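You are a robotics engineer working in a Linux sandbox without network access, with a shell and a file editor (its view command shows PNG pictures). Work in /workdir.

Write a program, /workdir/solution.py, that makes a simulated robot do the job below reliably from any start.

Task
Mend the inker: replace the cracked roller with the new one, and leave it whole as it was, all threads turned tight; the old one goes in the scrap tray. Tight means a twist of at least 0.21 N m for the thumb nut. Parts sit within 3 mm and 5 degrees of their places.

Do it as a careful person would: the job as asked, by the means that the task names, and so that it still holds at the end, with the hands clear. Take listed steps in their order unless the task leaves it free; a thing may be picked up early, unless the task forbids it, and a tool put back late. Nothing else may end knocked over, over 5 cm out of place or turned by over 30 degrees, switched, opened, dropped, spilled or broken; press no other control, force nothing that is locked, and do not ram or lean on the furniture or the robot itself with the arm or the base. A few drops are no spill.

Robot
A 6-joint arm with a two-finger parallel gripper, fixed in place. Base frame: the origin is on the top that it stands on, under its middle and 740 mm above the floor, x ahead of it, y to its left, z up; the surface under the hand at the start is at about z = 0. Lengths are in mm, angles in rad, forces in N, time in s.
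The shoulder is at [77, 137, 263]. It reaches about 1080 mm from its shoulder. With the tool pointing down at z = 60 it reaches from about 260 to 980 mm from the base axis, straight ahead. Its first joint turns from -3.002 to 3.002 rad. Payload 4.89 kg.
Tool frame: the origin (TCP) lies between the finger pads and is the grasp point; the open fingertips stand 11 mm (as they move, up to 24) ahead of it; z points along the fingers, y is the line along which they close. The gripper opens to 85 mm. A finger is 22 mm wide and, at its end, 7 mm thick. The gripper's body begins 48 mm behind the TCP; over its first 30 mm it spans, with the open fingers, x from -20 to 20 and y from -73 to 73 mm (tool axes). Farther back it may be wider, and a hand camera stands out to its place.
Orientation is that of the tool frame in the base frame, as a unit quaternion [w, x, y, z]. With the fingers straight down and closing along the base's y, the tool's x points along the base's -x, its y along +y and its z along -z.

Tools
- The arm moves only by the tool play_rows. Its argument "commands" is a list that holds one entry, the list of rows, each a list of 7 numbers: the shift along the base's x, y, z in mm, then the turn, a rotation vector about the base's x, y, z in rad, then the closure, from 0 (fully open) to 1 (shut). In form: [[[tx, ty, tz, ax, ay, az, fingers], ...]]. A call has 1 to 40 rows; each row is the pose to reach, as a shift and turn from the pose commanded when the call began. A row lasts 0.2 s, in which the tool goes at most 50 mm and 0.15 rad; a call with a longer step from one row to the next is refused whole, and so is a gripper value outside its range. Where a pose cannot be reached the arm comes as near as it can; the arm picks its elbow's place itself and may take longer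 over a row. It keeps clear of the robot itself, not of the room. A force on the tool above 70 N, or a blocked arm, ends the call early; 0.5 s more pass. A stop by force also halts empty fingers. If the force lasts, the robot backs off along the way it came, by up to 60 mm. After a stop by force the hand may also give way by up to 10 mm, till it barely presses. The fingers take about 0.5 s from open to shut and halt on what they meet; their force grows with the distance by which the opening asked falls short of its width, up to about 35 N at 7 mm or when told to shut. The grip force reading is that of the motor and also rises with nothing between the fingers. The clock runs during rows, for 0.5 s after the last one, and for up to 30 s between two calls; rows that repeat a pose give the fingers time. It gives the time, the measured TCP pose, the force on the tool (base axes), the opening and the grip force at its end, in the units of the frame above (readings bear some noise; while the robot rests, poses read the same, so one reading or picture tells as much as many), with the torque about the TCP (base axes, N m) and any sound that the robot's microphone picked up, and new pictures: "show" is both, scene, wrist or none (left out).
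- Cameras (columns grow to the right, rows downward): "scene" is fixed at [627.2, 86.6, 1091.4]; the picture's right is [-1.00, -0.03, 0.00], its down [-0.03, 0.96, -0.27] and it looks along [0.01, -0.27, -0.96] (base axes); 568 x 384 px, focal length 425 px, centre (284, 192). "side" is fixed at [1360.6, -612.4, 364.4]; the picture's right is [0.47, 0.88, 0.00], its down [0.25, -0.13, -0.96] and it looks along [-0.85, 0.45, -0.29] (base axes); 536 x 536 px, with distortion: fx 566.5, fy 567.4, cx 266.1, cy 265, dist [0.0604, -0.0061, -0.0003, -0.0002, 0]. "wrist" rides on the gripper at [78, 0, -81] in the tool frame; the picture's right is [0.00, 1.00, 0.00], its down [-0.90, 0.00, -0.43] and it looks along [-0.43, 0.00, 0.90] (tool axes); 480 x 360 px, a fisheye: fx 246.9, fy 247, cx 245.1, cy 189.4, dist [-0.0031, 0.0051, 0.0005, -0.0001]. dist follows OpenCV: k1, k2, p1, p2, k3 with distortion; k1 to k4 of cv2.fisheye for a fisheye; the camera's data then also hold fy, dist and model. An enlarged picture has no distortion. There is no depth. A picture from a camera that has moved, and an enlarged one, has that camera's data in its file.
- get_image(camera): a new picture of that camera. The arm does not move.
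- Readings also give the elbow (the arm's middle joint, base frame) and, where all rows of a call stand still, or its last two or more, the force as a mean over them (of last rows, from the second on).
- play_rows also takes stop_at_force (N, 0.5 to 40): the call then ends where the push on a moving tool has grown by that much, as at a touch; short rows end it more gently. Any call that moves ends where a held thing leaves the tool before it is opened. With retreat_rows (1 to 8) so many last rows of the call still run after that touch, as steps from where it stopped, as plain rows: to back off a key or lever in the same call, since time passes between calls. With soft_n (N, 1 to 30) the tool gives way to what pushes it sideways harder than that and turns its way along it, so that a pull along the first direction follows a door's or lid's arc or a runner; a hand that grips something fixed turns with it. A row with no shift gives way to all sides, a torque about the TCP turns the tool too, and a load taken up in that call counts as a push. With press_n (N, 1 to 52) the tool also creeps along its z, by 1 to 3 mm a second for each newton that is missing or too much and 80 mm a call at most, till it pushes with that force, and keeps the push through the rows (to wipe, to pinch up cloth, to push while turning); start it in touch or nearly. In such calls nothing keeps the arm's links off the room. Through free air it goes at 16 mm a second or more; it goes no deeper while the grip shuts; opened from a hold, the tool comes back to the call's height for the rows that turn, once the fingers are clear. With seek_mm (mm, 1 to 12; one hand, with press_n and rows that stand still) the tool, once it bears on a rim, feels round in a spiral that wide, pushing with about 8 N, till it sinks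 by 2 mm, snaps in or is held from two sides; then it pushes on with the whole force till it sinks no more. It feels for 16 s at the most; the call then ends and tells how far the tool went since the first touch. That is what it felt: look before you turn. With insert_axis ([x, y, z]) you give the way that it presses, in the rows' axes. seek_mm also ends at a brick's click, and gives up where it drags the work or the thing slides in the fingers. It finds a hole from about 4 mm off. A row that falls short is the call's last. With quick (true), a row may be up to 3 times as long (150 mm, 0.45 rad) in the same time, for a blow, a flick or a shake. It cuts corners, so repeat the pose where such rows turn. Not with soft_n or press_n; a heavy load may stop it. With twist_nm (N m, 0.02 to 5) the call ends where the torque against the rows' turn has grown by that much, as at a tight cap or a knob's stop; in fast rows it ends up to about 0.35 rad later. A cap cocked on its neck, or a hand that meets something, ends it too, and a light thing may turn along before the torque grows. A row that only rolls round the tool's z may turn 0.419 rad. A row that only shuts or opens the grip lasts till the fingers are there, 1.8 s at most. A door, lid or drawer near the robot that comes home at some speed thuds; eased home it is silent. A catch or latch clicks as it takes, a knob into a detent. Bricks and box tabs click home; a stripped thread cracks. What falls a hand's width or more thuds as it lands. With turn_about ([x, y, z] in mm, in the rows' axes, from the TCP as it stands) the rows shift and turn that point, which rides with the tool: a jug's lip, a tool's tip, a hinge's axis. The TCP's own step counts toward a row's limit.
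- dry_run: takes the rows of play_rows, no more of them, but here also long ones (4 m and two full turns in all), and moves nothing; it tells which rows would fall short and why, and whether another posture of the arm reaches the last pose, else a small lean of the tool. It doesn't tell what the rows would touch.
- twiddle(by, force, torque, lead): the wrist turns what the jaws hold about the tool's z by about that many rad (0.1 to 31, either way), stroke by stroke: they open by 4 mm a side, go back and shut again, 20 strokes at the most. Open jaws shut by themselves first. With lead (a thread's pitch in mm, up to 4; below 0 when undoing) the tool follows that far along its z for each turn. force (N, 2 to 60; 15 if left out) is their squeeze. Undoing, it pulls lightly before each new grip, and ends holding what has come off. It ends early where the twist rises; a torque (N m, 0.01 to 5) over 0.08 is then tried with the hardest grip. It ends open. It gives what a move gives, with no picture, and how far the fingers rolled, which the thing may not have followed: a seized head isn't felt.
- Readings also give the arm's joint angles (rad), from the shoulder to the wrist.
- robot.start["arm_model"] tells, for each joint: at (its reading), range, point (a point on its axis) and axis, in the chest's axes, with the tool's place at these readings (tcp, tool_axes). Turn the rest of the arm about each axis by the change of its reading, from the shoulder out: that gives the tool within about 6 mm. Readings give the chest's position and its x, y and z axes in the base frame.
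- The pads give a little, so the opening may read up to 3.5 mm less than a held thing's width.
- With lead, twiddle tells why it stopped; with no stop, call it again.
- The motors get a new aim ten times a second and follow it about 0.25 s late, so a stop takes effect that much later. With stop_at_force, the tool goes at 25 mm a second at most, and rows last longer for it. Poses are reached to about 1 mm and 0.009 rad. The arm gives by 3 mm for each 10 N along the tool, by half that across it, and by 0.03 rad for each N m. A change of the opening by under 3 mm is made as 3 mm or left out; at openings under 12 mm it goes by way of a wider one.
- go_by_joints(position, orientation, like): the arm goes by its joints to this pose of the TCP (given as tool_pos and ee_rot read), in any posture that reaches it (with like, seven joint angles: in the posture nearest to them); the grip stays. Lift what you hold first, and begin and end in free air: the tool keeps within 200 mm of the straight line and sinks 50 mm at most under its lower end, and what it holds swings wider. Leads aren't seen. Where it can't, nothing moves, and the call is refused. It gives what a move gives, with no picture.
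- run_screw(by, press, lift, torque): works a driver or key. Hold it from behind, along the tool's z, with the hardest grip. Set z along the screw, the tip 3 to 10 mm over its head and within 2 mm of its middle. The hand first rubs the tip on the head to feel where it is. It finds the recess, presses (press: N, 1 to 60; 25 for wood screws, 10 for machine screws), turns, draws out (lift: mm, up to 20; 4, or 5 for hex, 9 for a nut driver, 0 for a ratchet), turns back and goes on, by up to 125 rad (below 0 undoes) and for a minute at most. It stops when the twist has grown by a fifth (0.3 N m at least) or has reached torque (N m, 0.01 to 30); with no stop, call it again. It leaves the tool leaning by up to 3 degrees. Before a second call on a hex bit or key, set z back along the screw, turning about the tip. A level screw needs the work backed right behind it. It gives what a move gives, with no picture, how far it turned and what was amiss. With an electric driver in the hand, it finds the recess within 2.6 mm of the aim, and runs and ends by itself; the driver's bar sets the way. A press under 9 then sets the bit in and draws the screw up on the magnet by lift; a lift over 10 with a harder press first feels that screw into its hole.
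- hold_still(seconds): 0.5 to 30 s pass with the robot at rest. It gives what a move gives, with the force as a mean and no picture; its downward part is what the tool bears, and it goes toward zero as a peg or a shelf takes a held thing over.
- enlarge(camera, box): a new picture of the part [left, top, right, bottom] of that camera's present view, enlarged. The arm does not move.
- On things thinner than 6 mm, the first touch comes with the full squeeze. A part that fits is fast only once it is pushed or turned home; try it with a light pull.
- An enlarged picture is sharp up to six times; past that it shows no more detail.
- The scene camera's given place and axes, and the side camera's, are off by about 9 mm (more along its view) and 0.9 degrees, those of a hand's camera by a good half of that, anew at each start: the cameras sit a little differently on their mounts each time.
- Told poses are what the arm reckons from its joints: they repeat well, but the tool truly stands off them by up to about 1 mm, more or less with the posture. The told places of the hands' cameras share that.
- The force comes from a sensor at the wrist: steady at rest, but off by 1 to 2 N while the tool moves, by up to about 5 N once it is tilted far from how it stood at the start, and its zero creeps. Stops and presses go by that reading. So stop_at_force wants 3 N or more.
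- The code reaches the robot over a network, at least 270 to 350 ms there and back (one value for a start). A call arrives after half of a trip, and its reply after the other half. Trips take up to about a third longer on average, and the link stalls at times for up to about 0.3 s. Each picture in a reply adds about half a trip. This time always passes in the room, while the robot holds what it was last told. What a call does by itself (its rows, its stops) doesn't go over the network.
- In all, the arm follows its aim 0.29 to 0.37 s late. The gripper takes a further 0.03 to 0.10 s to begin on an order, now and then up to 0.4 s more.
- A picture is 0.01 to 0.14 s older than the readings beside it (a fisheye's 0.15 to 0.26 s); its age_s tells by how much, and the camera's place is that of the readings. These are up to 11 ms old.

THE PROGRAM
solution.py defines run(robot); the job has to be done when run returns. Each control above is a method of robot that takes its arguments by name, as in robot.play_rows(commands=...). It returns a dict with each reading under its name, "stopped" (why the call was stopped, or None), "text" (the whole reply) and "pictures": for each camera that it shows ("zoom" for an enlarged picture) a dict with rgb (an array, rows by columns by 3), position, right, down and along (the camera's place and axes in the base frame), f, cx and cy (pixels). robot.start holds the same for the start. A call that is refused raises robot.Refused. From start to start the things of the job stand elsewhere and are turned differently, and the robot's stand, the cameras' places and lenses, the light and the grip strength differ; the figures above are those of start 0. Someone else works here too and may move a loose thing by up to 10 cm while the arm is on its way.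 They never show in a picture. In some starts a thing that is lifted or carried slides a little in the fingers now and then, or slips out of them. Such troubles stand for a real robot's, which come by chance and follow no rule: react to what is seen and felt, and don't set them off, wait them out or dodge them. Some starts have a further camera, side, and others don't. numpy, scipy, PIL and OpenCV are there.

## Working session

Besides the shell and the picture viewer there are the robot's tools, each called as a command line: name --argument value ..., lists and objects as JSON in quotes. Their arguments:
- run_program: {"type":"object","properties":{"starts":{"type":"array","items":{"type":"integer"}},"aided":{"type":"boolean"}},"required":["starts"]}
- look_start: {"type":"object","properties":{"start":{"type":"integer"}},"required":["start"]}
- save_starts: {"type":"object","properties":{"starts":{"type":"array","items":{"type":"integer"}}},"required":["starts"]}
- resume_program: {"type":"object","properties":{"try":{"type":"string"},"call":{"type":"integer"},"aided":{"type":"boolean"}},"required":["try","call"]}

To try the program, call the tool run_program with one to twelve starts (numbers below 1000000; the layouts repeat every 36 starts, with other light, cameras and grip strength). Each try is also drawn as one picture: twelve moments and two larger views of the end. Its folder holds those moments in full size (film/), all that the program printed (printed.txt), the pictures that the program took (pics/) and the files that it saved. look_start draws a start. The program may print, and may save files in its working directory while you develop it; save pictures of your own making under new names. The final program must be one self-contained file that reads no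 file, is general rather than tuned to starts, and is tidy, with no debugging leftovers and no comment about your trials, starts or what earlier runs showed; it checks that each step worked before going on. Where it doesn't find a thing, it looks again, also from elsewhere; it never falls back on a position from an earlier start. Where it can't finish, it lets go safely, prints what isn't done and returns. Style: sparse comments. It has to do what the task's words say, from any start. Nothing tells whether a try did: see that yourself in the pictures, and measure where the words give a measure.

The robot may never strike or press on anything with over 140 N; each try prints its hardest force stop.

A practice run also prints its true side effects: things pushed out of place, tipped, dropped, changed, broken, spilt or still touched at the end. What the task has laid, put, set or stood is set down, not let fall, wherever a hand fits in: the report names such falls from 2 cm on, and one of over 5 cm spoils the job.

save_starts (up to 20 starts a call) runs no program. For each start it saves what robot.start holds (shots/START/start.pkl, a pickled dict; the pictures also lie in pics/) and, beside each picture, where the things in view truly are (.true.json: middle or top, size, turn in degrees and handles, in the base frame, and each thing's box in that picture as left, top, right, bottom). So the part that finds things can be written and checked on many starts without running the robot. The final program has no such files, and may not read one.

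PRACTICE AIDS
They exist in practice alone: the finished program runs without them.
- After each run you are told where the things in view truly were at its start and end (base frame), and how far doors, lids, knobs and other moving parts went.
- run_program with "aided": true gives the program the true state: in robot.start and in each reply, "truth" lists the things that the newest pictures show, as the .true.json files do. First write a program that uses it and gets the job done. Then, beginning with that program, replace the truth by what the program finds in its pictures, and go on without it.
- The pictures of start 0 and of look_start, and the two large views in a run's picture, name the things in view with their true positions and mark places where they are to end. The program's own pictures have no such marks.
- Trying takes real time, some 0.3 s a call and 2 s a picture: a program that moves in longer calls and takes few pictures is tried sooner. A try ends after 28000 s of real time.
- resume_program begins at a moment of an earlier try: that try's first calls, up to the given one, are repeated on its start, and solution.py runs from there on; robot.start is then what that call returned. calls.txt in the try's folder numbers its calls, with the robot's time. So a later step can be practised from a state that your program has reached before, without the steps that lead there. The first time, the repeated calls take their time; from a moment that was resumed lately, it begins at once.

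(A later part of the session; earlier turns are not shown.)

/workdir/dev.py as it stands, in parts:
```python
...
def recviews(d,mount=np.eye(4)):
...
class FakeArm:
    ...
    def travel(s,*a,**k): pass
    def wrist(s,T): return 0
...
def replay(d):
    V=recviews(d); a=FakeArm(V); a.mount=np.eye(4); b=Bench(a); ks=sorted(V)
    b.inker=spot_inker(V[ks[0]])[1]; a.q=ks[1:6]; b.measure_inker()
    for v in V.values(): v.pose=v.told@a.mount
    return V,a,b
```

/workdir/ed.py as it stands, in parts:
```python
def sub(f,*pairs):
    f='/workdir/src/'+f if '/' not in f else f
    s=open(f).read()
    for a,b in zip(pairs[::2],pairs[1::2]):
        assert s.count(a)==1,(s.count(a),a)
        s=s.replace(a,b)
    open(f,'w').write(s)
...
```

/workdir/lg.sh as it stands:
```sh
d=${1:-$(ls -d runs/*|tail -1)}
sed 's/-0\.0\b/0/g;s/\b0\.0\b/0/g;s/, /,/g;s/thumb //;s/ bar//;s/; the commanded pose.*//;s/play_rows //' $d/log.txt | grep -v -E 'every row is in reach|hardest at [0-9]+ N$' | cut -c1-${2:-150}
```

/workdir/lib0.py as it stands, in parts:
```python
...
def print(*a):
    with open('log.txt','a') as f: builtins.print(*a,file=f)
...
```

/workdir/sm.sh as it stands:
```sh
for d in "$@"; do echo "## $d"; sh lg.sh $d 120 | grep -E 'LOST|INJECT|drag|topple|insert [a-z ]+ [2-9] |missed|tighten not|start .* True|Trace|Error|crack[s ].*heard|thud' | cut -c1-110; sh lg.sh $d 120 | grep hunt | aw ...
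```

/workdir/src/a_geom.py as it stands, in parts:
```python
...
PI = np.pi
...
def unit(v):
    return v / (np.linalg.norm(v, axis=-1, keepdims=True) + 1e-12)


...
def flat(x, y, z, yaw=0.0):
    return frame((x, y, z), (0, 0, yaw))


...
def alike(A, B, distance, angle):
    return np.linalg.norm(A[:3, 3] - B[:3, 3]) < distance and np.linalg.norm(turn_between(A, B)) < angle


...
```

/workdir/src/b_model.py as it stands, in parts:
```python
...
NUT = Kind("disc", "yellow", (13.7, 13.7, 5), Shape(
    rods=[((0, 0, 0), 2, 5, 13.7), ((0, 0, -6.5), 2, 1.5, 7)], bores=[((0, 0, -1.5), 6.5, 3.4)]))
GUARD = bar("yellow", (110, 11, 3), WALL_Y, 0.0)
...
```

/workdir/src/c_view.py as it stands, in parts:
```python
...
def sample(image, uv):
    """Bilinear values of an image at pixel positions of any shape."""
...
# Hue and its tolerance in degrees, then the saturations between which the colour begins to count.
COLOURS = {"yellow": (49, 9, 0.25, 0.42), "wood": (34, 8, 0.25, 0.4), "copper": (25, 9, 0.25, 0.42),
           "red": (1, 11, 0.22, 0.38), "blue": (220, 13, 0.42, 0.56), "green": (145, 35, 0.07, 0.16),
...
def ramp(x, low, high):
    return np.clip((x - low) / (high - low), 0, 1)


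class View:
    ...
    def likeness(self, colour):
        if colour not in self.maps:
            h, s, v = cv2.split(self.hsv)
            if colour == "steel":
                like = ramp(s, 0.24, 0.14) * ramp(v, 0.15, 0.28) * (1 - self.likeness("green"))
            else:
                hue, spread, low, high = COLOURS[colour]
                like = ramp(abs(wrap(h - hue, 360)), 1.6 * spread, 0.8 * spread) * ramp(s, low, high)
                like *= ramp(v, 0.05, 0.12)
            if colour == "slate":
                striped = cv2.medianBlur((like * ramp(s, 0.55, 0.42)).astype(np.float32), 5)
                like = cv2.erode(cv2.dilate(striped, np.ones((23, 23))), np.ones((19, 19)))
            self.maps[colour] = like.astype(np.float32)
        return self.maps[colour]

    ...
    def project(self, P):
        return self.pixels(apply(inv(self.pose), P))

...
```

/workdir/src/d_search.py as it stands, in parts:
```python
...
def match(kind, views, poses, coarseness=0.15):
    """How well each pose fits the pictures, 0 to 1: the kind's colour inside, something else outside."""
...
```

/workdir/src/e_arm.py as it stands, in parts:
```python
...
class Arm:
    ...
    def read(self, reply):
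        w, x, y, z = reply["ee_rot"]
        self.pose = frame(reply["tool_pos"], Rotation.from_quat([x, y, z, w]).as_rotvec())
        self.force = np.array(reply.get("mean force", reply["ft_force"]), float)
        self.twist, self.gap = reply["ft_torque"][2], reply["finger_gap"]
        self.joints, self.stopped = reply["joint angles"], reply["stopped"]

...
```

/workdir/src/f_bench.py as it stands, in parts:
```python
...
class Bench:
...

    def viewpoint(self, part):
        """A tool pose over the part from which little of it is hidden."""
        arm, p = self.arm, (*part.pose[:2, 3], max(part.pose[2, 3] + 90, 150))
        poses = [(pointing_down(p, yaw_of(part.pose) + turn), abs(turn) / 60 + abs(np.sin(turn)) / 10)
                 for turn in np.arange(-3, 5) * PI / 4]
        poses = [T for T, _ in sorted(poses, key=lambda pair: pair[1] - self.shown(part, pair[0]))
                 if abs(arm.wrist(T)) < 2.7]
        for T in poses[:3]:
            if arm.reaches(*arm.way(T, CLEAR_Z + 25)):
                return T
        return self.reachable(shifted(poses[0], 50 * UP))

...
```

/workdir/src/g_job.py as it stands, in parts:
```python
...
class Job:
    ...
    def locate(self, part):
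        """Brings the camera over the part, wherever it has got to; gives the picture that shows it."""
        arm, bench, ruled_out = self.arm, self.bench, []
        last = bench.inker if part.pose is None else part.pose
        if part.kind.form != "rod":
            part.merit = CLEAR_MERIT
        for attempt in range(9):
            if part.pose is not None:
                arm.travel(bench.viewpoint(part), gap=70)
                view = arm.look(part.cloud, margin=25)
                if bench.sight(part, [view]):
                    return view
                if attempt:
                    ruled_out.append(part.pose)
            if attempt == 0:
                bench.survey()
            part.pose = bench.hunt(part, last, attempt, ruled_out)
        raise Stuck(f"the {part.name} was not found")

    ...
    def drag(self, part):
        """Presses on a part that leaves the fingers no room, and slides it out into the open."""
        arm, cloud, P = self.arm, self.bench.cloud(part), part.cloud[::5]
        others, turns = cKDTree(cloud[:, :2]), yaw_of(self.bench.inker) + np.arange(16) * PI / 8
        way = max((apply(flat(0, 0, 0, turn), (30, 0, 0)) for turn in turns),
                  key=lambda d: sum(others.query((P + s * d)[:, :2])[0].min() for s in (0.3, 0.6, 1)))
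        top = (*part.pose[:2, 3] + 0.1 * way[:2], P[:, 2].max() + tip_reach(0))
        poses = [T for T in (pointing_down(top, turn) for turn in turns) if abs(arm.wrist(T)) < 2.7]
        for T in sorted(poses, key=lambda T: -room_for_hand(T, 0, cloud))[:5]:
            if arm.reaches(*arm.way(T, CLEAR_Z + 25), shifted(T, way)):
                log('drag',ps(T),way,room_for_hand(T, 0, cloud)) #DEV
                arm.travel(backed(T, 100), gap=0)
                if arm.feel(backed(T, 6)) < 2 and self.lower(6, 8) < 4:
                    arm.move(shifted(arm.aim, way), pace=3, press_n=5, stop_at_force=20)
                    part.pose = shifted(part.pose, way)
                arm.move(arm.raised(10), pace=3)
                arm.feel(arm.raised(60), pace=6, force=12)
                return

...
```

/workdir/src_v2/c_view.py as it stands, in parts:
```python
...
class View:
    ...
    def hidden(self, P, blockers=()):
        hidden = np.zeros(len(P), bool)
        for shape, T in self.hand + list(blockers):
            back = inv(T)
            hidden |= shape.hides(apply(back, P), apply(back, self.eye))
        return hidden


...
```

View /tmp/m.png

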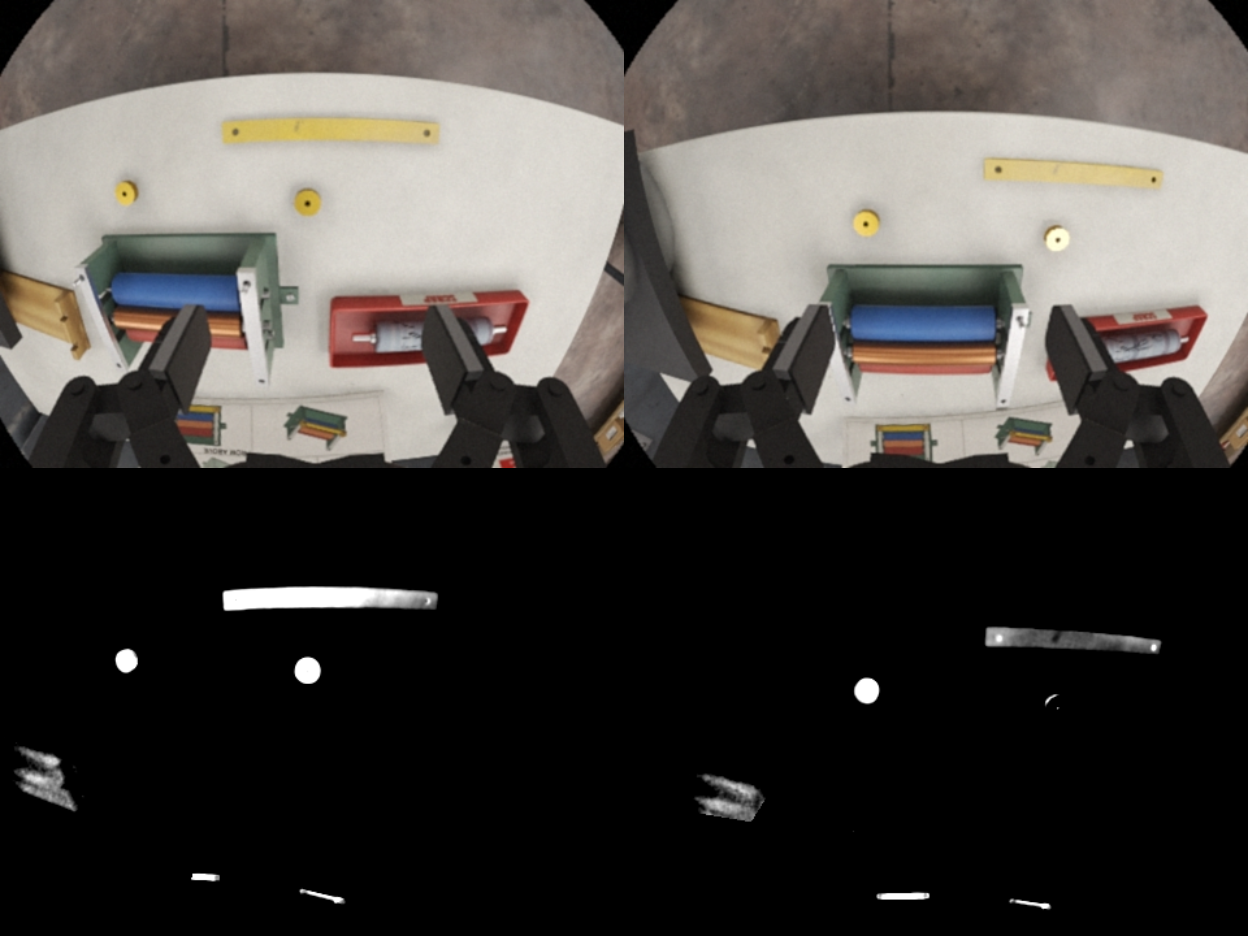

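```bash
cd /workdir && cat > /tmp/t2.py <<'EOF'
exec(open('/workdir/dev.py').read())
from multiprocessing import Pool
def one(d):
    V=recviews(d); out=[]; W=[]
    for k,v in V.items():
        h=v.hsv; val=h[...,2]; grey=(h[...,1]<0.2)&(val>0.6*np.percentile(val,95)); white=np.median(val[grey]) if grey.any() else 0; W.append(white)
        for t in v.truth:
            if t['name']=='thumb nut' and t['centre'][2]<15:
                a=np.arange(8)*PI/4; P=np.array(t['centre'])+np.column_stack([8*np.cos(a),8*np.sin(a),6+0*a])
                uv=v.project(P)
                if sample(v.clear,uv).min()>0.5:
                    s=np.median(sample(h,uv),axis=0); r=v.eye-P[0]
                    out.append((d[9:],k,s[0],s[1],s[2],white,np.degrees(np.arccos(unit(r)[2])),np.degrees(np.arctan2(r[1],r[0])),np.median(sample(v.rgb,uv),axis=0)))
    return out,np.percentile(W,[5,50,95]).round(2)
with Pool(4) as p: R=p.map(one,sorted(glob.glob('runs/025_*')+glob.glob('runs/01[45]_*')))
A=[o for r in R for o in r[0]]
print(len(A),[r[1].tolist() for r in R][:14])
for o in A:
    if o[3]<0.42 and o[4]>o[5]*1.03: print(o[:2],np.round(o[2:8],2),o[8])
EOF
python3 /tmp/t2.py
```

```text
982 [[0.61, 0.72, 0.82], [0.53, 0.61, 0.68], [0.61, 0.7, 0.77], [0.45, 0.51, 0.59], [0.51, 0.58, 0.72], [0.5, 0.59, 0.69], [0.57, 0.65, 0.71], [0.37, 0.51, 0.63], [0.47, 0.58, 0.66], [0.51, 0.61, 0.7], [0.47, 0.53, 0.6], [0.54, 0.59, 0.7], [0.53, 0.64, 0.71], [0.53, 0.62, 0.69]]
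('start0', 332) [ 47.77   0.27   0.82   0.74  44.09 121.06] [209.  202.5 154.5]
('start1', 141) [ 48.46   0.25   0.71   0.67  13.83 137.03] [182. 172. 131.]
('start1', 211) [ 48.57   0.24   0.77   0.69  13.78 136.96] [196.5 186.  142. ]
('start1', 230) [ 48.24   0.24   0.73   0.67  14.01 136.59] [187. 179. 138.]
('start29', 142) [ 50.45   0.35   0.95   0.79  20.28 173.22] [243.5 235.  163.5]
('start29', 212) [ 46.84   0.38   0.9    0.72  20.35 173.15] [232.5 218.  150.5]
('start29', 230) [ 46.83   0.37   0.9    0.72  20.42 172.87] [234.5 216.5 152.5]
('start29', 391) [ 46.68   0.25   0.66   0.6   37.26 160.02] [169.  159.5 152.5]
('start29', 425) [  43.79    0.17    0.58    0.55   46.14 -167.1 ] [147.  140.5 123. ]
('start9', 154) [ 46.99   0.42   0.94   0.62  37.92 113.66] [247.  223.  137.5]
('start9', 359) [ 55.3    0.39   0.98   0.69  37.14 114.12] [255.  244.5 149. ]
('start9', 371) [48.81  0.33  0.98  0.7  31.89 94.24] [254.  237.  165.5]
('start9', 378) [ 46.94   0.42   0.97   0.62  36.79 109.38] [250.  226.  140.5]
('start9', 383) [ 56.82   0.37   0.98   0.66  37.94 109.4 ] [255. 248. 154.]
('start13', 373) [49.05  0.36  0.99  0.71 30.88 91.84] [254.5 238.  156. ]
('start18', 186) [2.2955e+02 6.0000e-02 8.2000e-01 6.1000e-01 4.1860e+01 1.3930e+02] [205.5 203.5 195.5]
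('start18', 336) [ 41.25   0.42   0.7    0.66  43.89 120.97] [188.  163.  102.5]
('start19', 199) [2.2414e+02 4.0000e-02 6.7000e-01 5.3000e-01 4.3400e+01 1.3653e+02] [164.  166.5 171. ]
('start20', 248) [46.49  0.4   0.94  0.68 37.05 75.48] [237. 222. 144.]
('start21', 387) [ 48.9    0.36   0.9    0.77  26.46 105.6 ] [237. 225. 156.]
('start21', 389) [ 46.47   0.37   0.81   0.72  43.96 112.04] [206.5 196.5 135. ]
('start21', 389) [46.44  0.37  0.83  0.72 33.45 97.83] [214.5 202.5 142. ]
('start23', 154) [45.1   0.33  0.88  0.6  34.54 70.87] [228.5 216.5 159.5]
('start23', 160) [46.71  0.32  0.92  0.69 34.67 70.65] [246. 233. 166.]
('start23', 234) [45.36  0.38  0.95  0.61 32.48 78.15] [239.  223.  156.5]
('start23', 336) [45.53  0.33  0.97  0.67 33.94 70.78] [248.5 233.5 171.5]
('start58', 239) [ 45.33   0.28   0.92   0.64  43.97 108.81] [245.  231.5 167.5]
('start60', 376) [ 45.9    0.4    0.84   0.51  41.04 107.02] [218.  192.  124.5]
('start60', 381) [ 46.12   0.42   0.88   0.5   41.87 107.05] [230.  202.5 127.5]
('start65', 141) [ 48.31   0.4    0.94   0.8   20.33 172.99] [246.5 220.5 139. ]
('start65', 152) [ 47.3    0.41   0.95   0.65  36.6  158.46] [250.  222.  133.5]
('start65', 211) [ 50.29   0.37   0.95   0.82  20.45 172.55] [251.5 229.  148. ]
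('start65', 229) [ 47.13   0.38   0.87   0.74  20.45 172.63] [230. 205. 135.]
('start65', 359) [ 54.22   0.38   0.97   0.72  35.67 158.41] [255.  239.5 146.5]
('start65', 367) [ 46.68   0.41   0.96   0.67  35.56 158.63] [252. 223. 138.]
('start65', 369) [ 47.57   0.4    0.86   0.73  20.34 172.73] [226.5 202.  127.5]
('start65', 373) [7.0560e+01 1.0000e-01 9.8000e-01 7.8000e-01 3.2420e+01 1.3479e+02] [255.  254.  219.5]
('start66', 180) [48.19  0.36  0.93  0.74 11.28 91.95] [253.5 221.5 141.5]
```

```bash
cd /workdir && cat > /tmp/e.py <<'EOF'
from ed import *
sub('c_view.py','"yellow": (49, 9, 0.25, 0.42)','"yellow": (49, 9, 0.19, 0.33)',
'''            if colour == "slate":
''','''            if colour == "yellow":
                glare = ramp(v, 0.9, 0.96) * ramp(s, 0.05, 0.09) * ramp(abs(h - 60), 30, 20)
                like = np.maximum(like, glare)
            elif colour == "slate":
''')
sub('f_bench.py','''    def viewpoint(self, part):
        """A tool pose over the part from which little of it is hidden."""
''','''    def viewpoint(self, part, unlike=None):
        """A tool pose over the part from which little of it is hidden, turned otherwise than unlike."""
''','''                 if abs(arm.wrist(T)) < 2.7]
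        for T in poses[:3]:''','''                 if abs(arm.wrist(T)) < 2.7 and (unlike is None or not alike(T, unlike, 20, 1.0))]
        for T in poses[:3]:''')
sub('g_job.py','''        arm, bench, ruled_out = self.arm, self.bench, []
''','''        arm, bench, ruled_out, post = self.arm, self.bench, [], None
''','''                arm.travel(bench.viewpoint(part), gap=70)
''','''                post = bench.viewpoint(part, unlike=post)
                arm.travel(post, gap=70)
''')
EOF
PYTHONPATH=. python3 /tmp/e.py; cat > /tmp/t1.py <<'EOF'
exec(open('/workdir/dev.py').read())
V,a,b=replay('runs/025_start65')
T=flat(643.8,42.7,3,np.radians(0.3))
for k in (371,373):
    v=V[k]
    print(k,match(GUARD,[v],T[None],0.05),match(NUT,[v],flat(619.9,-31.8,8)[None],0.05))
EOF
python3 /tmp/t1.py; sh build.sh
```

```text
calib 0 0.72 (469.9,-150.3,0.0 y89.96 p0.0 r0.0) (-0.1,0.9,-1.2 y-0.10 p-0.3 r0.4)
371 [0.68246249] [0.82858108]
373 [0.48953938] [0.58977357]
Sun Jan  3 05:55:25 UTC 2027
```

run_program --starts '[59,70,71,73,74,75,76,77,78,79,80,81]' --aided true

```text
start 59: the program ran to its end; ended at 62 s after 56 calls; force stops 0; side effects: none; picture: runs/026_start59/film.png
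truly, at the start (base frame, mm): damper roller middle [271.0, -520.0, 42.0], turned 90.0 degrees; new roller middle [406.0, -319.0, 27.0], turned 10.0 degrees; copper rider middle [300.0, -520.0, 60.0], turned 90.0 degrees; keeper bar middle [300.0, -616.0, 78.0], turned 90.0 degrees; keeper bar middle [300.0, -424.0, 78.0], turned 90.0 degrees; finger guard middle [366.0, -520.0, 86.0], turned 90.0 degrees; thumb nut middle [366.0, -616.0, 95.0], turned 90.0 degrees; thumb nut middle [366.0, -424.0, 95.0], turned 90.0 degrees; cracked roller middle [329.0, -520.0, 42.0], turned 90.0 degrees; scrap tray inside top [250.0, -830.0, 4.0], turned 90.0 degrees
truly, at the end (base frame, mm): damper roller middle [271.0, -520.0, 42.0], turned 90.0 degrees; new roller middle [406.0, -319.0, 27.0], turned 10.0 degrees; copper rider middle [300.0, -520.0, 60.0], turned 90.0 degrees; keeper bar middle [300.0, -616.0, 78.0], turned 90.0 degrees; keeper bar middle [300.0, -424.0, 78.0], turned 90.0 degrees; finger guard middle [366.0, -520.0, 86.0], turned 90.0 degrees; thumb nut middle [366.0, -616.0, 95.0], turned 90.0 degrees; thumb nut middle [366.0, -424.0, 95.0], turned 90.0 degrees; cracked roller middle [329.0, -520.0, 42.0], turned 90.0 degrees; scrap tray inside top [250.0, -830.0, 4.0], turned 90.0 degrees; inker leaflet middle [3.0, -643.0, 133.0], turned 80.0 degrees
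Stopped: the inker was not found. Not done: find the inker; measure the inker; look over the table; take off the first thumb nut; take off the second thumb nut; look over the table; take off the finger guard; take off the first keeper bar; take off the second keeper bar; take off the copper rider; look over the table; put the cracked roller in the scrap tray; fit the new roller; refit the copper rider; refit the second keeper bar; refit the first keeper bar; refit the finger guard; screw the second thumb nut tight; screw the first thumb nut tight; check the scrap tray.

start 70: the program ran to its end; ended at 1309 s after 604 calls; force stops 0; side effects: none; picture: runs/026_start70/film.png
truly, at the start (base frame, mm): damper roller middle [418.0, -176.0, 42.0], turned 135.0 degrees; new roller middle [270.0, 144.0, 25.0], turned 51.0 degrees; copper rider middle [438.0, -156.0, 60.0], turned 135.0 degrees; keeper bar middle [506.0, -223.0, 78.0], turned 135.0 degrees; keeper bar middle [371.0, -88.0, 78.0], turned 135.0 degrees; finger guard middle [485.0, -109.0, 86.0], turned 135.0 degrees; thumb nut middle [553.0, -177.0, 95.0], turned 135.0 degrees; thumb nut middle [417.0, -41.0, 95.0], turned 135.0 degrees; cracked roller middle [459.0, -135.0, 42.0], turned 135.0 degrees; scrap tray inside top [622.0, -410.0, 4.0], turned 135.0 degrees; inker leaflet middle [266.0, -345.0, 133.0], turned 131.0 degrees; scrap tray middle [622.0, -410.0, 15.0], turned 135.0 degrees
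truly, at the end (base frame, mm): damper roller middle [418.0, -176.0, 42.0], turned 135.0 degrees; new roller middle [459.0, -135.0, 42.0], turned 135.0 degrees; copper rider middle [439.0, -156.0, 60.0], turned 135.0 degrees; keeper bar middle [506.0, -224.0, 78.0], turned 135.0 degrees; keeper bar middle [370.0, -88.0, 78.0], turned -45.0 degrees; finger guard middle [484.0, -109.0, 86.0], turned 135.0 degrees; thumb nut middle [553.0, -177.0, 95.0], turned 4.0 degrees; thumb nut middle [417.0, -41.0, 95.0], turned -66.0 degrees; cracked roller middle [625.0, -411.0, 23.0], turned 135.0 degrees; scrap tray inside top [622.0, -410.0, 4.0], turned 135.0 degrees; scrap tray middle [622.0, -410.0, 15.0], turned 135.0 degrees; chemical bottle middle [552.0, -750.0, 107.0], turned 125.0 degrees; inker leaflet middle [266.0, -345.0, 133.0], turned 131.0 degrees
The inker is mended.

start 71: the program ran to its end; ended at 1139 s after 528 calls; force stops 0; side effects: none; picture: runs/026_start71/film.png
truly, at the start (base frame, mm): damper roller middle [453.0, -211.0, 42.0], turned 135.0 degrees; new roller middle [432.0, 34.0, 19.0], turned -136.0 degrees; copper rider middle [474.0, -191.0, 60.0], turned 135.0 degrees; keeper bar middle [542.0, -259.0, 78.0], turned 135.0 degrees; keeper bar middle [406.0, -123.0, 78.0], turned 135.0 degrees; finger guard middle [520.0, -144.0, 86.0], turned 135.0 degrees; thumb nut middle [588.0, -212.0, 95.0], turned 135.0 degrees; thumb nut middle [453.0, -76.0, 95.0], turned 135.0 degrees; cracked roller middle [494.0, -170.0, 42.0], turned 135.0 degrees; scrap tray inside top [658.0, -445.0, 4.0], turned 135.0 degrees; inker leaflet middle [277.0, -393.0, 133.0], turned 145.0 degrees; scrap tray middle [658.0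, -445.0, 15.0], turned 135.0 degrees
truly, at the end (base frame, mm): damper roller middle [453.0, -212.0, 42.0], turned 135.0 degrees; new roller middle [495.0, -171.0, 42.0], turned -45.0 degrees; copper rider middle [474.0, -191.0, 60.0], turned 135.0 degrees; keeper bar middle [542.0, -259.0, 78.0], turned 135.0 degrees; keeper bar middle [406.0, -123.0, 78.0], turned 135.0 degrees; finger guard middle [521.0, -145.0, 86.0], turned 135.0 degrees; thumb nut middle [588.0, -212.0, 95.0], turned -69.0 degrees; thumb nut middle [453.0, -76.0, 95.0], turned -73.0 degrees; cracked roller middle [660.0, -447.0, 23.0], turned 135.0 degrees; scrap tray inside top [658.0, -446.0, 4.0], turned 135.0 degrees; scrap tray middle [658.0, -446.0, 15.0], turned 135.0 degrees; chemical bottle middle [587.0, -785.0, 107.0], turned 125.0 degrees; inker leaflet middle [277.0, -393.0, 133.0], turned 145.0 degrees
The inker is mended.

start 73: the program ran to its end; ended at 1066 s after 518 calls; force stops 0; side effects: none; picture: runs/026_start73/film.png
truly, at the start (base frame, mm): damper roller middle [524.0, -141.0, 42.0], turned 135.0 degrees; new roller middle [478.0, 174.0, 26.0], turned 0.0 degrees; copper rider middle [544.0, -120.0, 60.0], turned 135.0 degrees; keeper bar middle [612.0, -188.0, 78.0], turned 135.0 degrees; keeper bar middle [477.0, -52.0, 78.0], turned 135.0 degrees; finger guard middle [591.0, -74.0, 86.0], turned 135.0 degrees; thumb nut middle [659.0, -141.0, 95.0], turned 135.0 degrees; thumb nut middle [523.0, -6.0, 95.0], turned 135.0 degrees; cracked roller middle [565.0, -100.0, 42.0], turned 135.0 degrees; scrap tray inside top [728.0, -375.0, 4.0], turned 135.0 degrees; inker leaflet middle [335.0, -283.0, 133.0], turned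 142.0 degrees
truly, at the end (base frame, mm): damper roller middle [524.0, -141.0, 42.0], turned 135.0 degrees; new roller middle [565.0, -100.0, 42.0], turned -45.0 degrees; copper rider middle [545.0, -121.0, 60.0], turned 135.0 degrees; keeper bar middle [613.0, -188.0, 78.0], turned 135.0 degrees; keeper bar middle [476.0, -53.0, 78.0], turned 135.0 degrees; finger guard middle [591.0, -74.0, 86.0], turned 135.0 degrees; thumb nut middle [659.0, -141.0, 95.0], turned -75.0 degrees; thumb nut middle [523.0, -6.0, 95.0], turned -50.0 degrees; cracked roller middle [732.0, -376.0, 23.0], turned 135.0 degrees; scrap tray inside top [728.0, -375.0, 4.0], turned 135.0 degrees; scrap tray middle [728.0, -375.0, 15.0], turned 135.0 degrees; chemical bottle middle [658.0, -714.0, 107.0], turned 125.0 degrees; inker leaflet middle [335.0, -283.0, 133.0], turned 142.0 degrees
The inker is mended.

start 74: the program ran to its end; ended at 1093 s after 542 calls; force stops 0; side effects: none; picture: runs/026_start74/film.png
truly, at the start (base frame, mm): damper roller middle [418.0, -176.0, 42.0], turned 135.0 degrees; new roller middle [255.0, 97.0, 27.0], turned 38.0 degrees; copper rider middle [438.0, -156.0, 60.0], turned 135.0 degrees; keeper bar middle [506.0, -223.0, 78.0], turned 135.0 degrees; keeper bar middle [371.0, -88.0, 78.0], turned 135.0 degrees; finger guard middle [485.0, -109.0, 86.0], turned 135.0 degrees; thumb nut middle [553.0, -177.0, 95.0], turned 135.0 degrees; thumb nut middle [417.0, -41.0, 95.0], turned 135.0 degrees; cracked roller middle [459.0, -135.0, 42.0], turned 135.0 degrees; scrap tray inside top [622.0, -410.0, 4.0], turned 135.0 degrees; inker leaflet middle [349.0, -381.0, 133.0], turned 136.0 degrees; scrap tray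 middle [622.0, -410.0, 15.0], turned 135.0 degrees; chemical bottle middle [552.0, -750.0, 107.0], turned 125.0 degrees
truly, at the end (base frame, mm): damper roller middle [418.0, -176.0, 42.0], turned 135.0 degrees; new roller middle [459.0, -135.0, 42.0], turned 135.0 degrees; copper rider middle [438.0, -155.0, 60.0], turned 135.0 degrees; keeper bar middle [506.0, -224.0, 78.0], turned 135.0 degrees; keeper bar middle [370.0, -87.0, 78.0], turned 135.0 degrees; finger guard middle [485.0, -109.0, 86.0], turned 135.0 degrees; thumb nut middle [553.0, -177.0, 95.0], turned -70.0 degrees; thumb nut middle [417.0, -41.0, 95.0], turned -87.0 degrees; cracked roller middle [623.0, -411.0, 23.0], turned 135.0 degrees; scrap tray inside top [622.0, -410.0, 4.0], turned 135.0 degrees; scrap tray middle [622.0, -410.0, 15.0], turned 135.0 degrees; inker leaflet middle [349.0, -381.0, 133.0], turned 136.0 degrees; chemical bottle middle [552.0, -750.0, 107.0], turned 125.0 degrees
The inker is mended.

start 75: the program ran to its end; ended at 1082 s after 506 calls; force stops 0; side effects: none; picture: runs/026_start75/film.png
truly, at the start (base frame, mm): damper roller middle [418.0, -176.0, 42.0], turned 135.0 degrees; new roller middle [289.0, 139.0, 25.0], turned 49.0 degrees; copper rider middle [438.0, -156.0, 60.0], turned 135.0 degrees; keeper bar middle [506.0, -223.0, 78.0], turned 135.0 degrees; keeper bar middle [371.0, -88.0, 78.0], turned 135.0 degrees; finger guard middle [485.0, -109.0, 86.0], turned 135.0 degrees; thumb nut middle [553.0, -177.0, 95.0], turned 135.0 degrees; thumb nut middle [417.0, -41.0, 95.0], turned 135.0 degrees; cracked roller middle [459.0, -135.0, 42.0], turned 135.0 degrees; scrap tray inside top [622.0, -410.0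, 4.0], turned 135.0 degrees; inker leaflet middle [307.0, -438.0, 133.0], turned 145.0 degrees; scrap tray middle [622.0, -410.0, 15.0], turned 135.0 degrees
truly, at the end (base frame, mm): damper roller middle [418.0, -176.0, 42.0], turned 135.0 degrees; new roller middle [459.0, -135.0, 42.0], turned 135.0 degrees; copper rider middle [438.0, -156.0, 60.0], turned 135.0 degrees; keeper bar middle [506.0, -224.0, 78.0], turned 135.0 degrees; keeper bar middle [371.0, -87.0, 78.0], turned 135.0 degrees; finger guard middle [486.0, -109.0, 86.0], turned 135.0 degrees; thumb nut middle [553.0, -177.0, 95.0], turned -48.0 degrees; thumb nut middle [417.0, -41.0, 95.0], turned -65.0 degrees; cracked roller middle [624.0, -410.0, 23.0], turned 135.0 degrees; scrap tray inside top [622.0, -410.0, 4.0], turned 135.0 degrees; scrap tray middle [622.0, -410.0, 15.0], turned 135.0 degrees; inker leaflet middle [307.0, -438.0, 133.0], turned 145.0 degrees; chemical bottle middle [552.0, -750.0, 107.0], turned 125.0 degrees
The inker is mended.

start 76: the program ran to its end; ended at 1071 s after 497 calls; force stops 0; side effects: none; picture: runs/026_start76/film.png
truly, at the start (base frame, mm): damper roller middle [453.0, -282.0, 42.0], turned 135.0 degrees; new roller middle [367.0, 33.0, 19.0], turned -70.0 degrees; copper rider middle [474.0, -262.0, 60.0], turned 135.0 degrees; keeper bar middle [542.0, -330.0, 78.0], turned 135.0 degrees; keeper bar middle [406.0, -194.0, 78.0], turned 135.0 degrees; finger guard middle [520.0, -215.0, 86.0], turned 135.0 degrees; thumb nut middle [588.0, -283.0, 95.0], turned 135.0 degrees; thumb nut middle [453.0, -147.0, 95.0], turned 135.0 degrees; cracked roller middle [494.0, -241.0, 42.0], turned 135.0 degrees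; scrap tray inside top [658.0, -516.0, 4.0], turned 135.0 degrees; inker leaflet middle [334.0, -524.0, 133.0], turned 137.0 degrees; scrap tray middle [658.0, -516.0, 15.0], turned 135.0 degrees
truly, at the end (base frame, mm): damper roller middle [454.0, -282.0, 42.0], turned 135.0 degrees; new roller middle [494.0, -241.0, 42.0], turned -45.0 degrees; copper rider middle [474.0, -261.0, 60.0], turned 135.0 degrees; keeper bar middle [541.0, -330.0, 78.0], turned 135.0 degrees; keeper bar middle [406.0, -194.0, 78.0], turned 135.0 degrees; finger guard middle [521.0, -215.0, 86.0], turned 135.0 degrees; thumb nut middle [588.0, -283.0, 95.0], turned -75.0 degrees; thumb nut middle [453.0, -147.0, 95.0], turned -71.0 degrees; cracked roller middle [660.0, -517.0, 23.0], turned 135.0 degrees; scrap tray inside top [658.0, -516.0, 4.0], turned 135.0 degrees; scrap tray middle [658.0, -516.0, 15.0], turned 135.0 degrees; inker leaflet middle [334.0, -524.0, 133.0], turned 137.0 degrees; chemical bottle middle [587.0, -856.0, 107.0], turned 125.0 degrees
The inker is mended.

start 77: the program ran to its end; ended at 1078 s after 511 calls; force stops 0; side effects: none; picture: runs/026_start77/film.png
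truly, at the start (base frame, mm): damper roller middle [489.0, -247.0, 42.0], turned 135.0 degrees; new roller middle [389.0, 84.0, 19.0], turned 69.0 degrees; copper rider middle [509.0, -226.0, 60.0], turned 135.0 degrees; keeper bar middle [577.0, -294.0, 78.0], turned 135.0 degrees; keeper bar middle [441.0, -158.0, 78.0], turned 135.0 degrees; finger guard middle [556.0, -180.0, 86.0], turned 135.0 degrees; thumb nut middle [624.0, -247.0, 95.0], turned 135.0 degrees; thumb nut middle [488.0, -112.0, 95.0], turned 135.0 degrees; cracked roller middle [530.0, -206.0, 42.0], turned 135.0 degrees; scrap tray inside top [693.0, -481.0, 4.0], turned 135.0 degrees
truly, at the end (base frame, mm): damper roller middle [489.0, -247.0, 42.0], turned 135.0 degrees; new roller middle [530.0, -206.0, 42.0], turned 135.0 degrees; copper rider middle [510.0, -227.0, 60.0], turned 135.0 degrees; keeper bar middle [577.0, -295.0, 78.0], turned 135.0 degrees; keeper bar middle [442.0, -158.0, 78.0], turned 135.0 degrees; finger guard middle [556.0, -180.0, 86.0], turned 135.0 degrees; thumb nut middle [624.0, -247.0, 95.0], turned -71.0 degrees; thumb nut middle [488.0, -112.0, 95.0], turned -67.0 degrees; cracked roller middle [695.0, -483.0, 23.0], turned 135.0 degrees; scrap tray inside top [693.0, -481.0, 4.0], turned 135.0 degrees; scrap tray middle [693.0, -481.0, 15.0], turned 135.0 degrees; chemical bottle middle [622.0, -820.0, 107.0], turned 125.0 degrees; inker leaflet middle [303.0, -380.0, 133.0], turned 140.0 degrees
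The inker is mended.

start 78: the program ran to its end; ended at 1088 s after 520 calls; force stops 0; side effects: none; picture: runs/026_start78/film.png
truly, at the start (base frame, mm): damper roller middle [524.0, -141.0, 42.0], turned 135.0 degrees; new roller middle [492.0, 153.0, 19.0], turned 86.0 degrees; copper rider middle [544.0, -120.0, 60.0], turned 135.0 degrees; keeper bar middle [612.0, -188.0, 78.0], turned 135.0 degrees; keeper bar middle [477.0, -52.0, 78.0], turned 135.0 degrees; finger guard middle [591.0, -74.0, 86.0], turned 135.0 degrees; thumb nut middle [659.0, -141.0, 95.0], turned 135.0 degrees; thumb nut middle [523.0, -6.0, 95.0], turned 135.0 degrees; cracked roller middle [565.0, -100.0, 42.0], turned 135.0 degrees; scrap tray inside top [728.0, -375.0, 4.0], turned 135.0 degrees; roller cradle middle [350.0, 103.0, 19.0], turned 137.0 degrees
truly, at the end (base frame, mm): damper roller middle [524.0, -141.0, 42.0], turned 135.0 degrees; new roller middle [565.0, -99.0, 42.0], turned 135.0 degrees; copper rider middle [544.0, -120.0, 60.0], turned 135.0 degrees; keeper bar middle [612.0, -188.0, 78.0], turned 135.0 degrees; keeper bar middle [477.0, -52.0, 78.0], turned 135.0 degrees; finger guard middle [591.0, -74.0, 86.0], turned 135.0 degrees; thumb nut middle [659.0, -141.0, 95.0], turned -72.0 degrees; thumb nut middle [523.0, -6.0, 95.0], turned -68.0 degrees; cracked roller middle [730.0, -375.0, 23.0], turned 135.0 degrees; scrap tray inside top [728.0, -375.0, 4.0], turned 135.0 degrees; scrap tray middle [728.0, -375.0, 15.0], turned 135.0 degrees; inker leaflet middle [397.0, -398.0, 133.0], turned 139.0 degrees; chemical bottle middle [658.0, -714.0, 107.0], turned 125.0 degrees
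The inker is mended.

start 79: the program ran to its end; ended at 1303 s after 590 calls; force stops 0; side effects: none; picture: runs/026_start79/film.png
truly, at the start (base frame, mm): damper roller middle [559.0, -176.0, 42.0], turned 135.0 degrees; new roller middle [665.0, -18.0, 19.0], turned 129.0 degrees; copper rider middle [580.0, -156.0, 60.0], turned 135.0 degrees; keeper bar middle [648.0, -223.0, 78.0], turned 135.0 degrees; keeper bar middle [512.0, -88.0, 78.0], turned 135.0 degrees; finger guard middle [626.0, -109.0, 86.0], turned 135.0 degrees; thumb nut middle [694.0, -177.0, 95.0], turned 135.0 degrees; thumb nut middle [559.0, -41.0, 95.0], turned 135.0 degrees; cracked roller middle [600.0, -135.0, 42.0], turned 135.0 degrees; scrap tray inside top [764.0, -410.0, 4.0], turned 135.0 degrees; roller cradle middle [361.0, 64.0, 19.0], turned 135.0 degrees
truly, at the end (base frame, mm): damper roller middle [559.0, -176.0, 42.0], turned 135.0 degrees; new roller middle [600.0, -135.0, 42.0], turned 135.0 degrees; copper rider middle [580.0, -156.0, 60.0], turned 135.0 degrees; keeper bar middle [648.0, -224.0, 78.0], turned 135.0 degrees; keeper bar middle [512.0, -88.0, 78.0], turned 135.0 degrees; finger guard middle [626.0, -109.0, 86.0], turned 135.0 degrees; thumb nut middle [694.0, -177.0, 95.0], turned -16.0 degrees; thumb nut middle [559.0, -41.0, 95.0], turned -100.0 degrees; cracked roller middle [765.0, -412.0, 23.0], turned 135.0 degrees; scrap tray inside top [764.0, -410.0, 4.0], turned 135.0 degrees; scrap tray middle [764.0, -410.0, 15.0], turned 135.0 degrees; chemical bottle middle [693.0, -750.0, 107.0], turned 125.0 degrees; inker leaflet middle [390.0, -302.0, 133.0], turned 140.0 degrees
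The inker is mended.

start 80: the program ran to its end; ended at 1202 s after 554 calls; force stops 0; side effects: none; picture: runs/026_start80/film.png
truly, at the start (base frame, mm): damper roller middle [559.0, -176.0, 42.0], turned 135.0 degrees; new roller middle [638.0, -22.0, 19.0], turned -40.0 degrees; copper rider middle [580.0, -156.0, 60.0], turned 135.0 degrees; keeper bar middle [648.0, -223.0, 78.0], turned 135.0 degrees; keeper bar middle [512.0, -88.0, 78.0], turned 135.0 degrees; finger guard middle [626.0, -109.0, 86.0], turned 135.0 degrees; thumb nut middle [694.0, -177.0, 95.0], turned 135.0 degrees; thumb nut middle [559.0, -41.0, 95.0], turned 135.0 degrees; cracked roller middle [600.0, -135.0, 42.0], turned 135.0 degrees; scrap tray inside top [764.0, -410.0, 4.0], turned 135.0 degrees; inker leaflet middle [338.0, -260.0, 133.0], turned 138.0 degrees
truly, at the end (base frame, mm): damper roller middle [559.0, -176.0, 42.0], turned 135.0 degrees; new roller middle [600.0, -135.0, 42.0], turned -45.0 degrees; copper rider middle [580.0, -156.0, 60.0], turned 135.0 degrees; keeper bar middle [648.0, -224.0, 78.0], turned 135.0 degrees; keeper bar middle [512.0, -88.0, 78.0], turned 135.0 degrees; finger guard middle [627.0, -109.0, 86.0], turned 135.0 degrees; thumb nut middle [694.0, -177.0, 95.0], turned -74.0 degrees; thumb nut middle [559.0, -41.0, 95.0], turned -64.0 degrees; cracked roller middle [762.0, -407.0, 23.0], turned 135.0 degrees; scrap tray inside top [764.0, -410.0, 4.0], turned 135.0 degrees; scrap tray middle [764.0, -410.0, 15.0], turned 135.0 degrees; chemical bottle middle [693.0, -750.0, 107.0], turned 125.0 degrees
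The inker is mended.

start 81: the program ran to its end; ended at 1135 s after 515 calls; force stops 0; side effects: none; picture: runs/026_start81/film.png
truly, at the start (base frame, mm): damper roller middle [453.0, -211.0, 42.0], turned 135.0 degrees; new roller middle [367.0, 8.0, 27.0], turned -159.0 degrees; copper rider middle [474.0, -191.0, 60.0], turned 135.0 degrees; keeper bar middle [542.0, -259.0, 78.0], turned 135.0 degrees; keeper bar middle [406.0, -123.0, 78.0], turned 135.0 degrees; finger guard middle [520.0, -144.0, 86.0], turned 135.0 degrees; thumb nut middle [588.0, -212.0, 95.0], turned 135.0 degrees; thumb nut middle [453.0, -76.0, 95.0], turned 135.0 degrees; cracked roller middle [494.0, -170.0, 42.0], turned 135.0 degrees; scrap tray inside top [658.0, -445.0, 4.0], turned 135.0 degrees; scrap tray middle [658.0, -445.0, 15.0], turned 135.0 degrees; inker leaflet middle [241.0, -384.0, 133.0], turned 159.0 degrees
truly, at the end (base frame, mm): damper roller middle [454.0, -211.0, 42.0], turned 135.0 degrees; new roller middle [494.0, -170.0, 42.0], turned -45.0 degrees; copper rider middle [474.0, -191.0, 60.0], turned 135.0 degrees; keeper bar middle [542.0, -259.0, 78.0], turned 135.0 degrees; keeper bar middle [406.0, -123.0, 78.0], turned 135.0 degrees; finger guard middle [521.0, -145.0, 86.0], turned 135.0 degrees; thumb nut middle [588.0, -212.0, 95.0], turned -70.0 degrees; thumb nut middle [453.0, -76.0, 95.0], turned -62.0 degrees; cracked roller middle [658.0, -447.0, 23.0], turned 135.0 degrees; scrap tray inside top [658.0, -445.0, 4.0], turned 135.0 degrees; scrap tray middle [658.0, -445.0, 15.0], turned 135.0 degrees; chemical bottle middle [587.0, -785.0, 107.0], turned 125.0 degrees
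The inker is mended.
```

```bash
cd /workdir; sh sm.sh runs/026_*; grep -h "play_rows out of reach" runs/026_*/log.txt | cut -c1-200
```

```text
## runs/026_start59
## runs/026_start70
[293]   ! heard: thud | stopped in row 8: the held thing left the tool
[293] LOST second keeper (482.1,-86.6,143.6 y109.2 p0.1 r0.8 FLIP)
[307] topple (503.5,-54.8,7.9 y124.0 p0.0 r0.0)
[335] topple (374.9,152.8,7.9 y133.8 p0.0 r0.0)
[529]   ! heard: thud | stopped in row 14: the held thing left the tool
[529] LOST first nut (592.1,-152.7,143.1 y121.0 p-0.1 r0.1 FLIP)
[304] hunt second keeper 1.67 (506.2,-60.1,5.2 y123.8 p1.8 r84.2) ERR [0.2,-2.1,-2.8] t90
[331] hunt second keeper 1.5 (376.4,151.4,6.6 y133.9 p-1.2 r88.8) ERR [0.4,0.4,-1.4] t90
## runs/026_start71
## runs/026_start73
## runs/026_start74
## runs/026_start75
## runs/026_start76
## runs/026_start77
[318] hunt first keeper 1.6 (781.4,-306.7,3.9 y49.4 p0.1 r2.5) ERR [-0.6,1.3,-0.1] t0
## runs/026_start78
## runs/026_start79
[358] insert finger guard 2 left -2.0 spare 0 [[-0.1,0.6,0.2],[-0.5,0.2,0]] [0.3,-0.6,0.7]
[376] LOST second nut (544.6,48.4,140.8 y-45.2 p0.1 r-0.1 FLIP)
[401] LOST second nut (566.3,81.5,52.6 y133.6 p-35.0 r-0.1 FLIP)
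[388] hunt second nut 1.62 (572.2,74.9,4.4 y168.9 p11.5 r0.1) 
## runs/026_start80
[389] insert finger guard 2 left 8.79 spare 0 [[-0.1,0.6,9.6],[-0.8,-0.1,8.1]] [1.3,-2.2,-1.1]
[399] insert finger guard 3 left -0.22 spare 0 [[0.9,-0.2,-0.3],[0.6,-0.5,-0.7]] [0.5,-1.0,0.2]
[273] hunt copper rider 1.76 (335.0,258.3,12.7 y135.0 p0.6 r0.3) ERR [-1.0,0.3,-2.3] t0
## runs/026_start81
[1]   ! play_rows out of reach, approached as far as the arm can: row 3 (row 3: the arm would meet the robot's body; short by 21.0 mm and 0.105 rad)
[2]   ! play_rows out of reach, approached as far as the arm can: row 1 (row 1: the arm would meet the robot's body; short by 40.0 mm and 0.07 rad)
[3]   ! play_rows out of reach, approached as far as the arm can: row 1 (row 1: the arm would meet the robot's body; short by 27.0 mm and 0.14 rad)
[5]   ! play_rows out of reach, approached as far as the arm can: row 2 (row 2: the arm would meet the robot's body; short by 36.0 mm and 0.087 rad)
[6]   ! play_rows out of reach, approached as far as the arm can: row 1 (row 1: the arm would meet the robot's body; short by 36.0 mm and 0.017 rad)
[7]   ! play_rows out of reach, approached as far as the arm can: row 1 (row 1: the arm would meet the robot's body; short by 36.0 mm and 0.087 rad)
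[10]   ! play_rows out of reach, approached as far as the arm can: row 2 (row 2: the arm would meet the robot's body; short by 27.0 mm and 0.14 rad)
[11]   ! play_rows out of reach, approached as far as the arm can: row 1 (row 1: the arm would meet the robot's body; short by 40.0 mm and 0.052 rad)
[12]   ! play_rows out of reach, approached as far as the arm can: row 1 (row 1: the arm would meet the robot's body; short by 27.0 mm and 0.14 rad)
[14]   ! play_rows out of reach, approached as far as the arm can: row 2 (row 2: the arm would meet the robot's body; short by 39.0 mm and 0.07 rad)
[15]   ! play_rows out of reach, approached as far as the arm can: row 1 (row 1: the arm would meet the robot's body; short by 40.0 mm and 0.052 rad)
[16]   ! play_rows out of reach, approached as far as the arm can: row 1 (row 1: the arm would meet the robot's body; short by 40.0 mm and 0.07 rad)
[19]   ! play_rows out of reach, approached as far as the arm can: row 2 (row 2: the arm would meet the robot's body; short by 27.0 mm and 0.14 rad)
[20]   ! play_rows out of reach, approached as far as the arm can: row 1 (row 1: the arm would meet the robot's body; short by 40.0 mm and 0.052 rad)
[21]   ! play_rows out of reach, approached as far as the arm can: row 1 (row 1: the arm would meet the robot's body; short by 27.0 mm and 0.14 rad)
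[23]   ! play_rows out of reach, approached as far as the arm can: row 2 (row 2: the arm would meet the robot's body; short by 41.0 mm and 0.035 rad)
[24]   ! play_rows out of reach, approached as far as the arm can: row 1 (row 1: the arm would meet the robot's body; short by 41.0 mm and 0.052 rad)
[25]   ! play_rows out of reach, approached as far as the arm can: row 1 (row 1: the arm would meet the robot's body; short by 41.0 mm and 0.035 rad)
[28]   ! play_rows out of reach, approached as far as the arm can: row 2 (row 2: the arm would meet the robot's body; short by 27.0 mm and 0.14 rad)
[29]   ! play_rows out of reach, approached as far as the arm can: row 1 (row 1: the arm would meet the robot's body; short by 40.0 mm and 0.052 rad)
[30]   ! play_rows out of reach, approached as far as the arm can: row 1 (row 1: the arm would meet the robot's body; short by 27.0 mm and 0.14 rad)
[32]   ! play_rows out of reach, approached as far as the arm can: row 2 (row 2: the arm would meet the robot's body; short by 41.0 mm and 0.052 rad)
[33]   ! play_rows out of reach, approached as far as the arm can: row 1 (row 1: the arm would meet the robot's body; short by 41.0 mm and 0.052 rad)
[34]   ! play_rows out of reach, approached as far as the arm can: row 1 (row 1: the arm would meet the robot's body; short by 41.0 mm and 0.052 rad)
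[37]   ! play_rows out of reach, approached as far as the arm can: row 2 (row 2: the arm would meet the robot's body; short by 27.0 mm and 0.14 rad)
[38]   ! play_rows out of reach, approached as far as the arm can: row 1 (row 1: the arm would meet the robot's body; short by 40.0 mm and 0.052 rad)
[39]   ! play_rows out of reach, approached as far as the arm can: row 1 (row 1: the arm would meet the robot's body; short by 27.0 mm and 0.14 rad)
[41]   ! play_rows out of reach, approached as far as the arm can: row 2 (row 2: the arm would meet the robot's body; short by 41.0 mm and 0.07 rad)
[42]   ! play_rows out of reach, approached as far as the arm can: row 1 (row 1: the arm would meet the robot's body; short by 41.0 mm and 0.052 rad)
[43]   ! play_rows out of reach, approached as far as the arm can: row 1 (row 1: the arm would meet the robot's body; short by 41.0 mm and 0.07 rad)
[46]   ! play_rows out of reach, approached as far as the arm can: row 2 (row 2: the arm would meet the robot's body; short by 27.0 mm and 0.14 rad)
[47]   ! play_rows out of reach, approached as far as the arm can: row 1 (row 1: the arm would meet the robot's body; short by 40.0 mm and 0.052 rad)
[48]   ! play_rows out of reach, approached as far as the arm can: row 1 (row 1: the arm would meet the robot's body; short by 27.0 mm and 0.14 rad)
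[50]   ! play_rows out of reach, approached as far as the arm can: row 2 (row 2: the arm would meet the robot's body; short by 36.0 mm and 0.087 rad)
[51]   ! play_rows out of reach, approached as far as the arm can: row 1 (row 1: the arm would meet the robot's body; short by 36.0 mm and 0.017 rad)
[52]   ! play_rows out of reach, approached as far as the arm can: row 1 (row 1: the arm would meet the robot's body; short by 36.0 mm and 0.087 rad)
```

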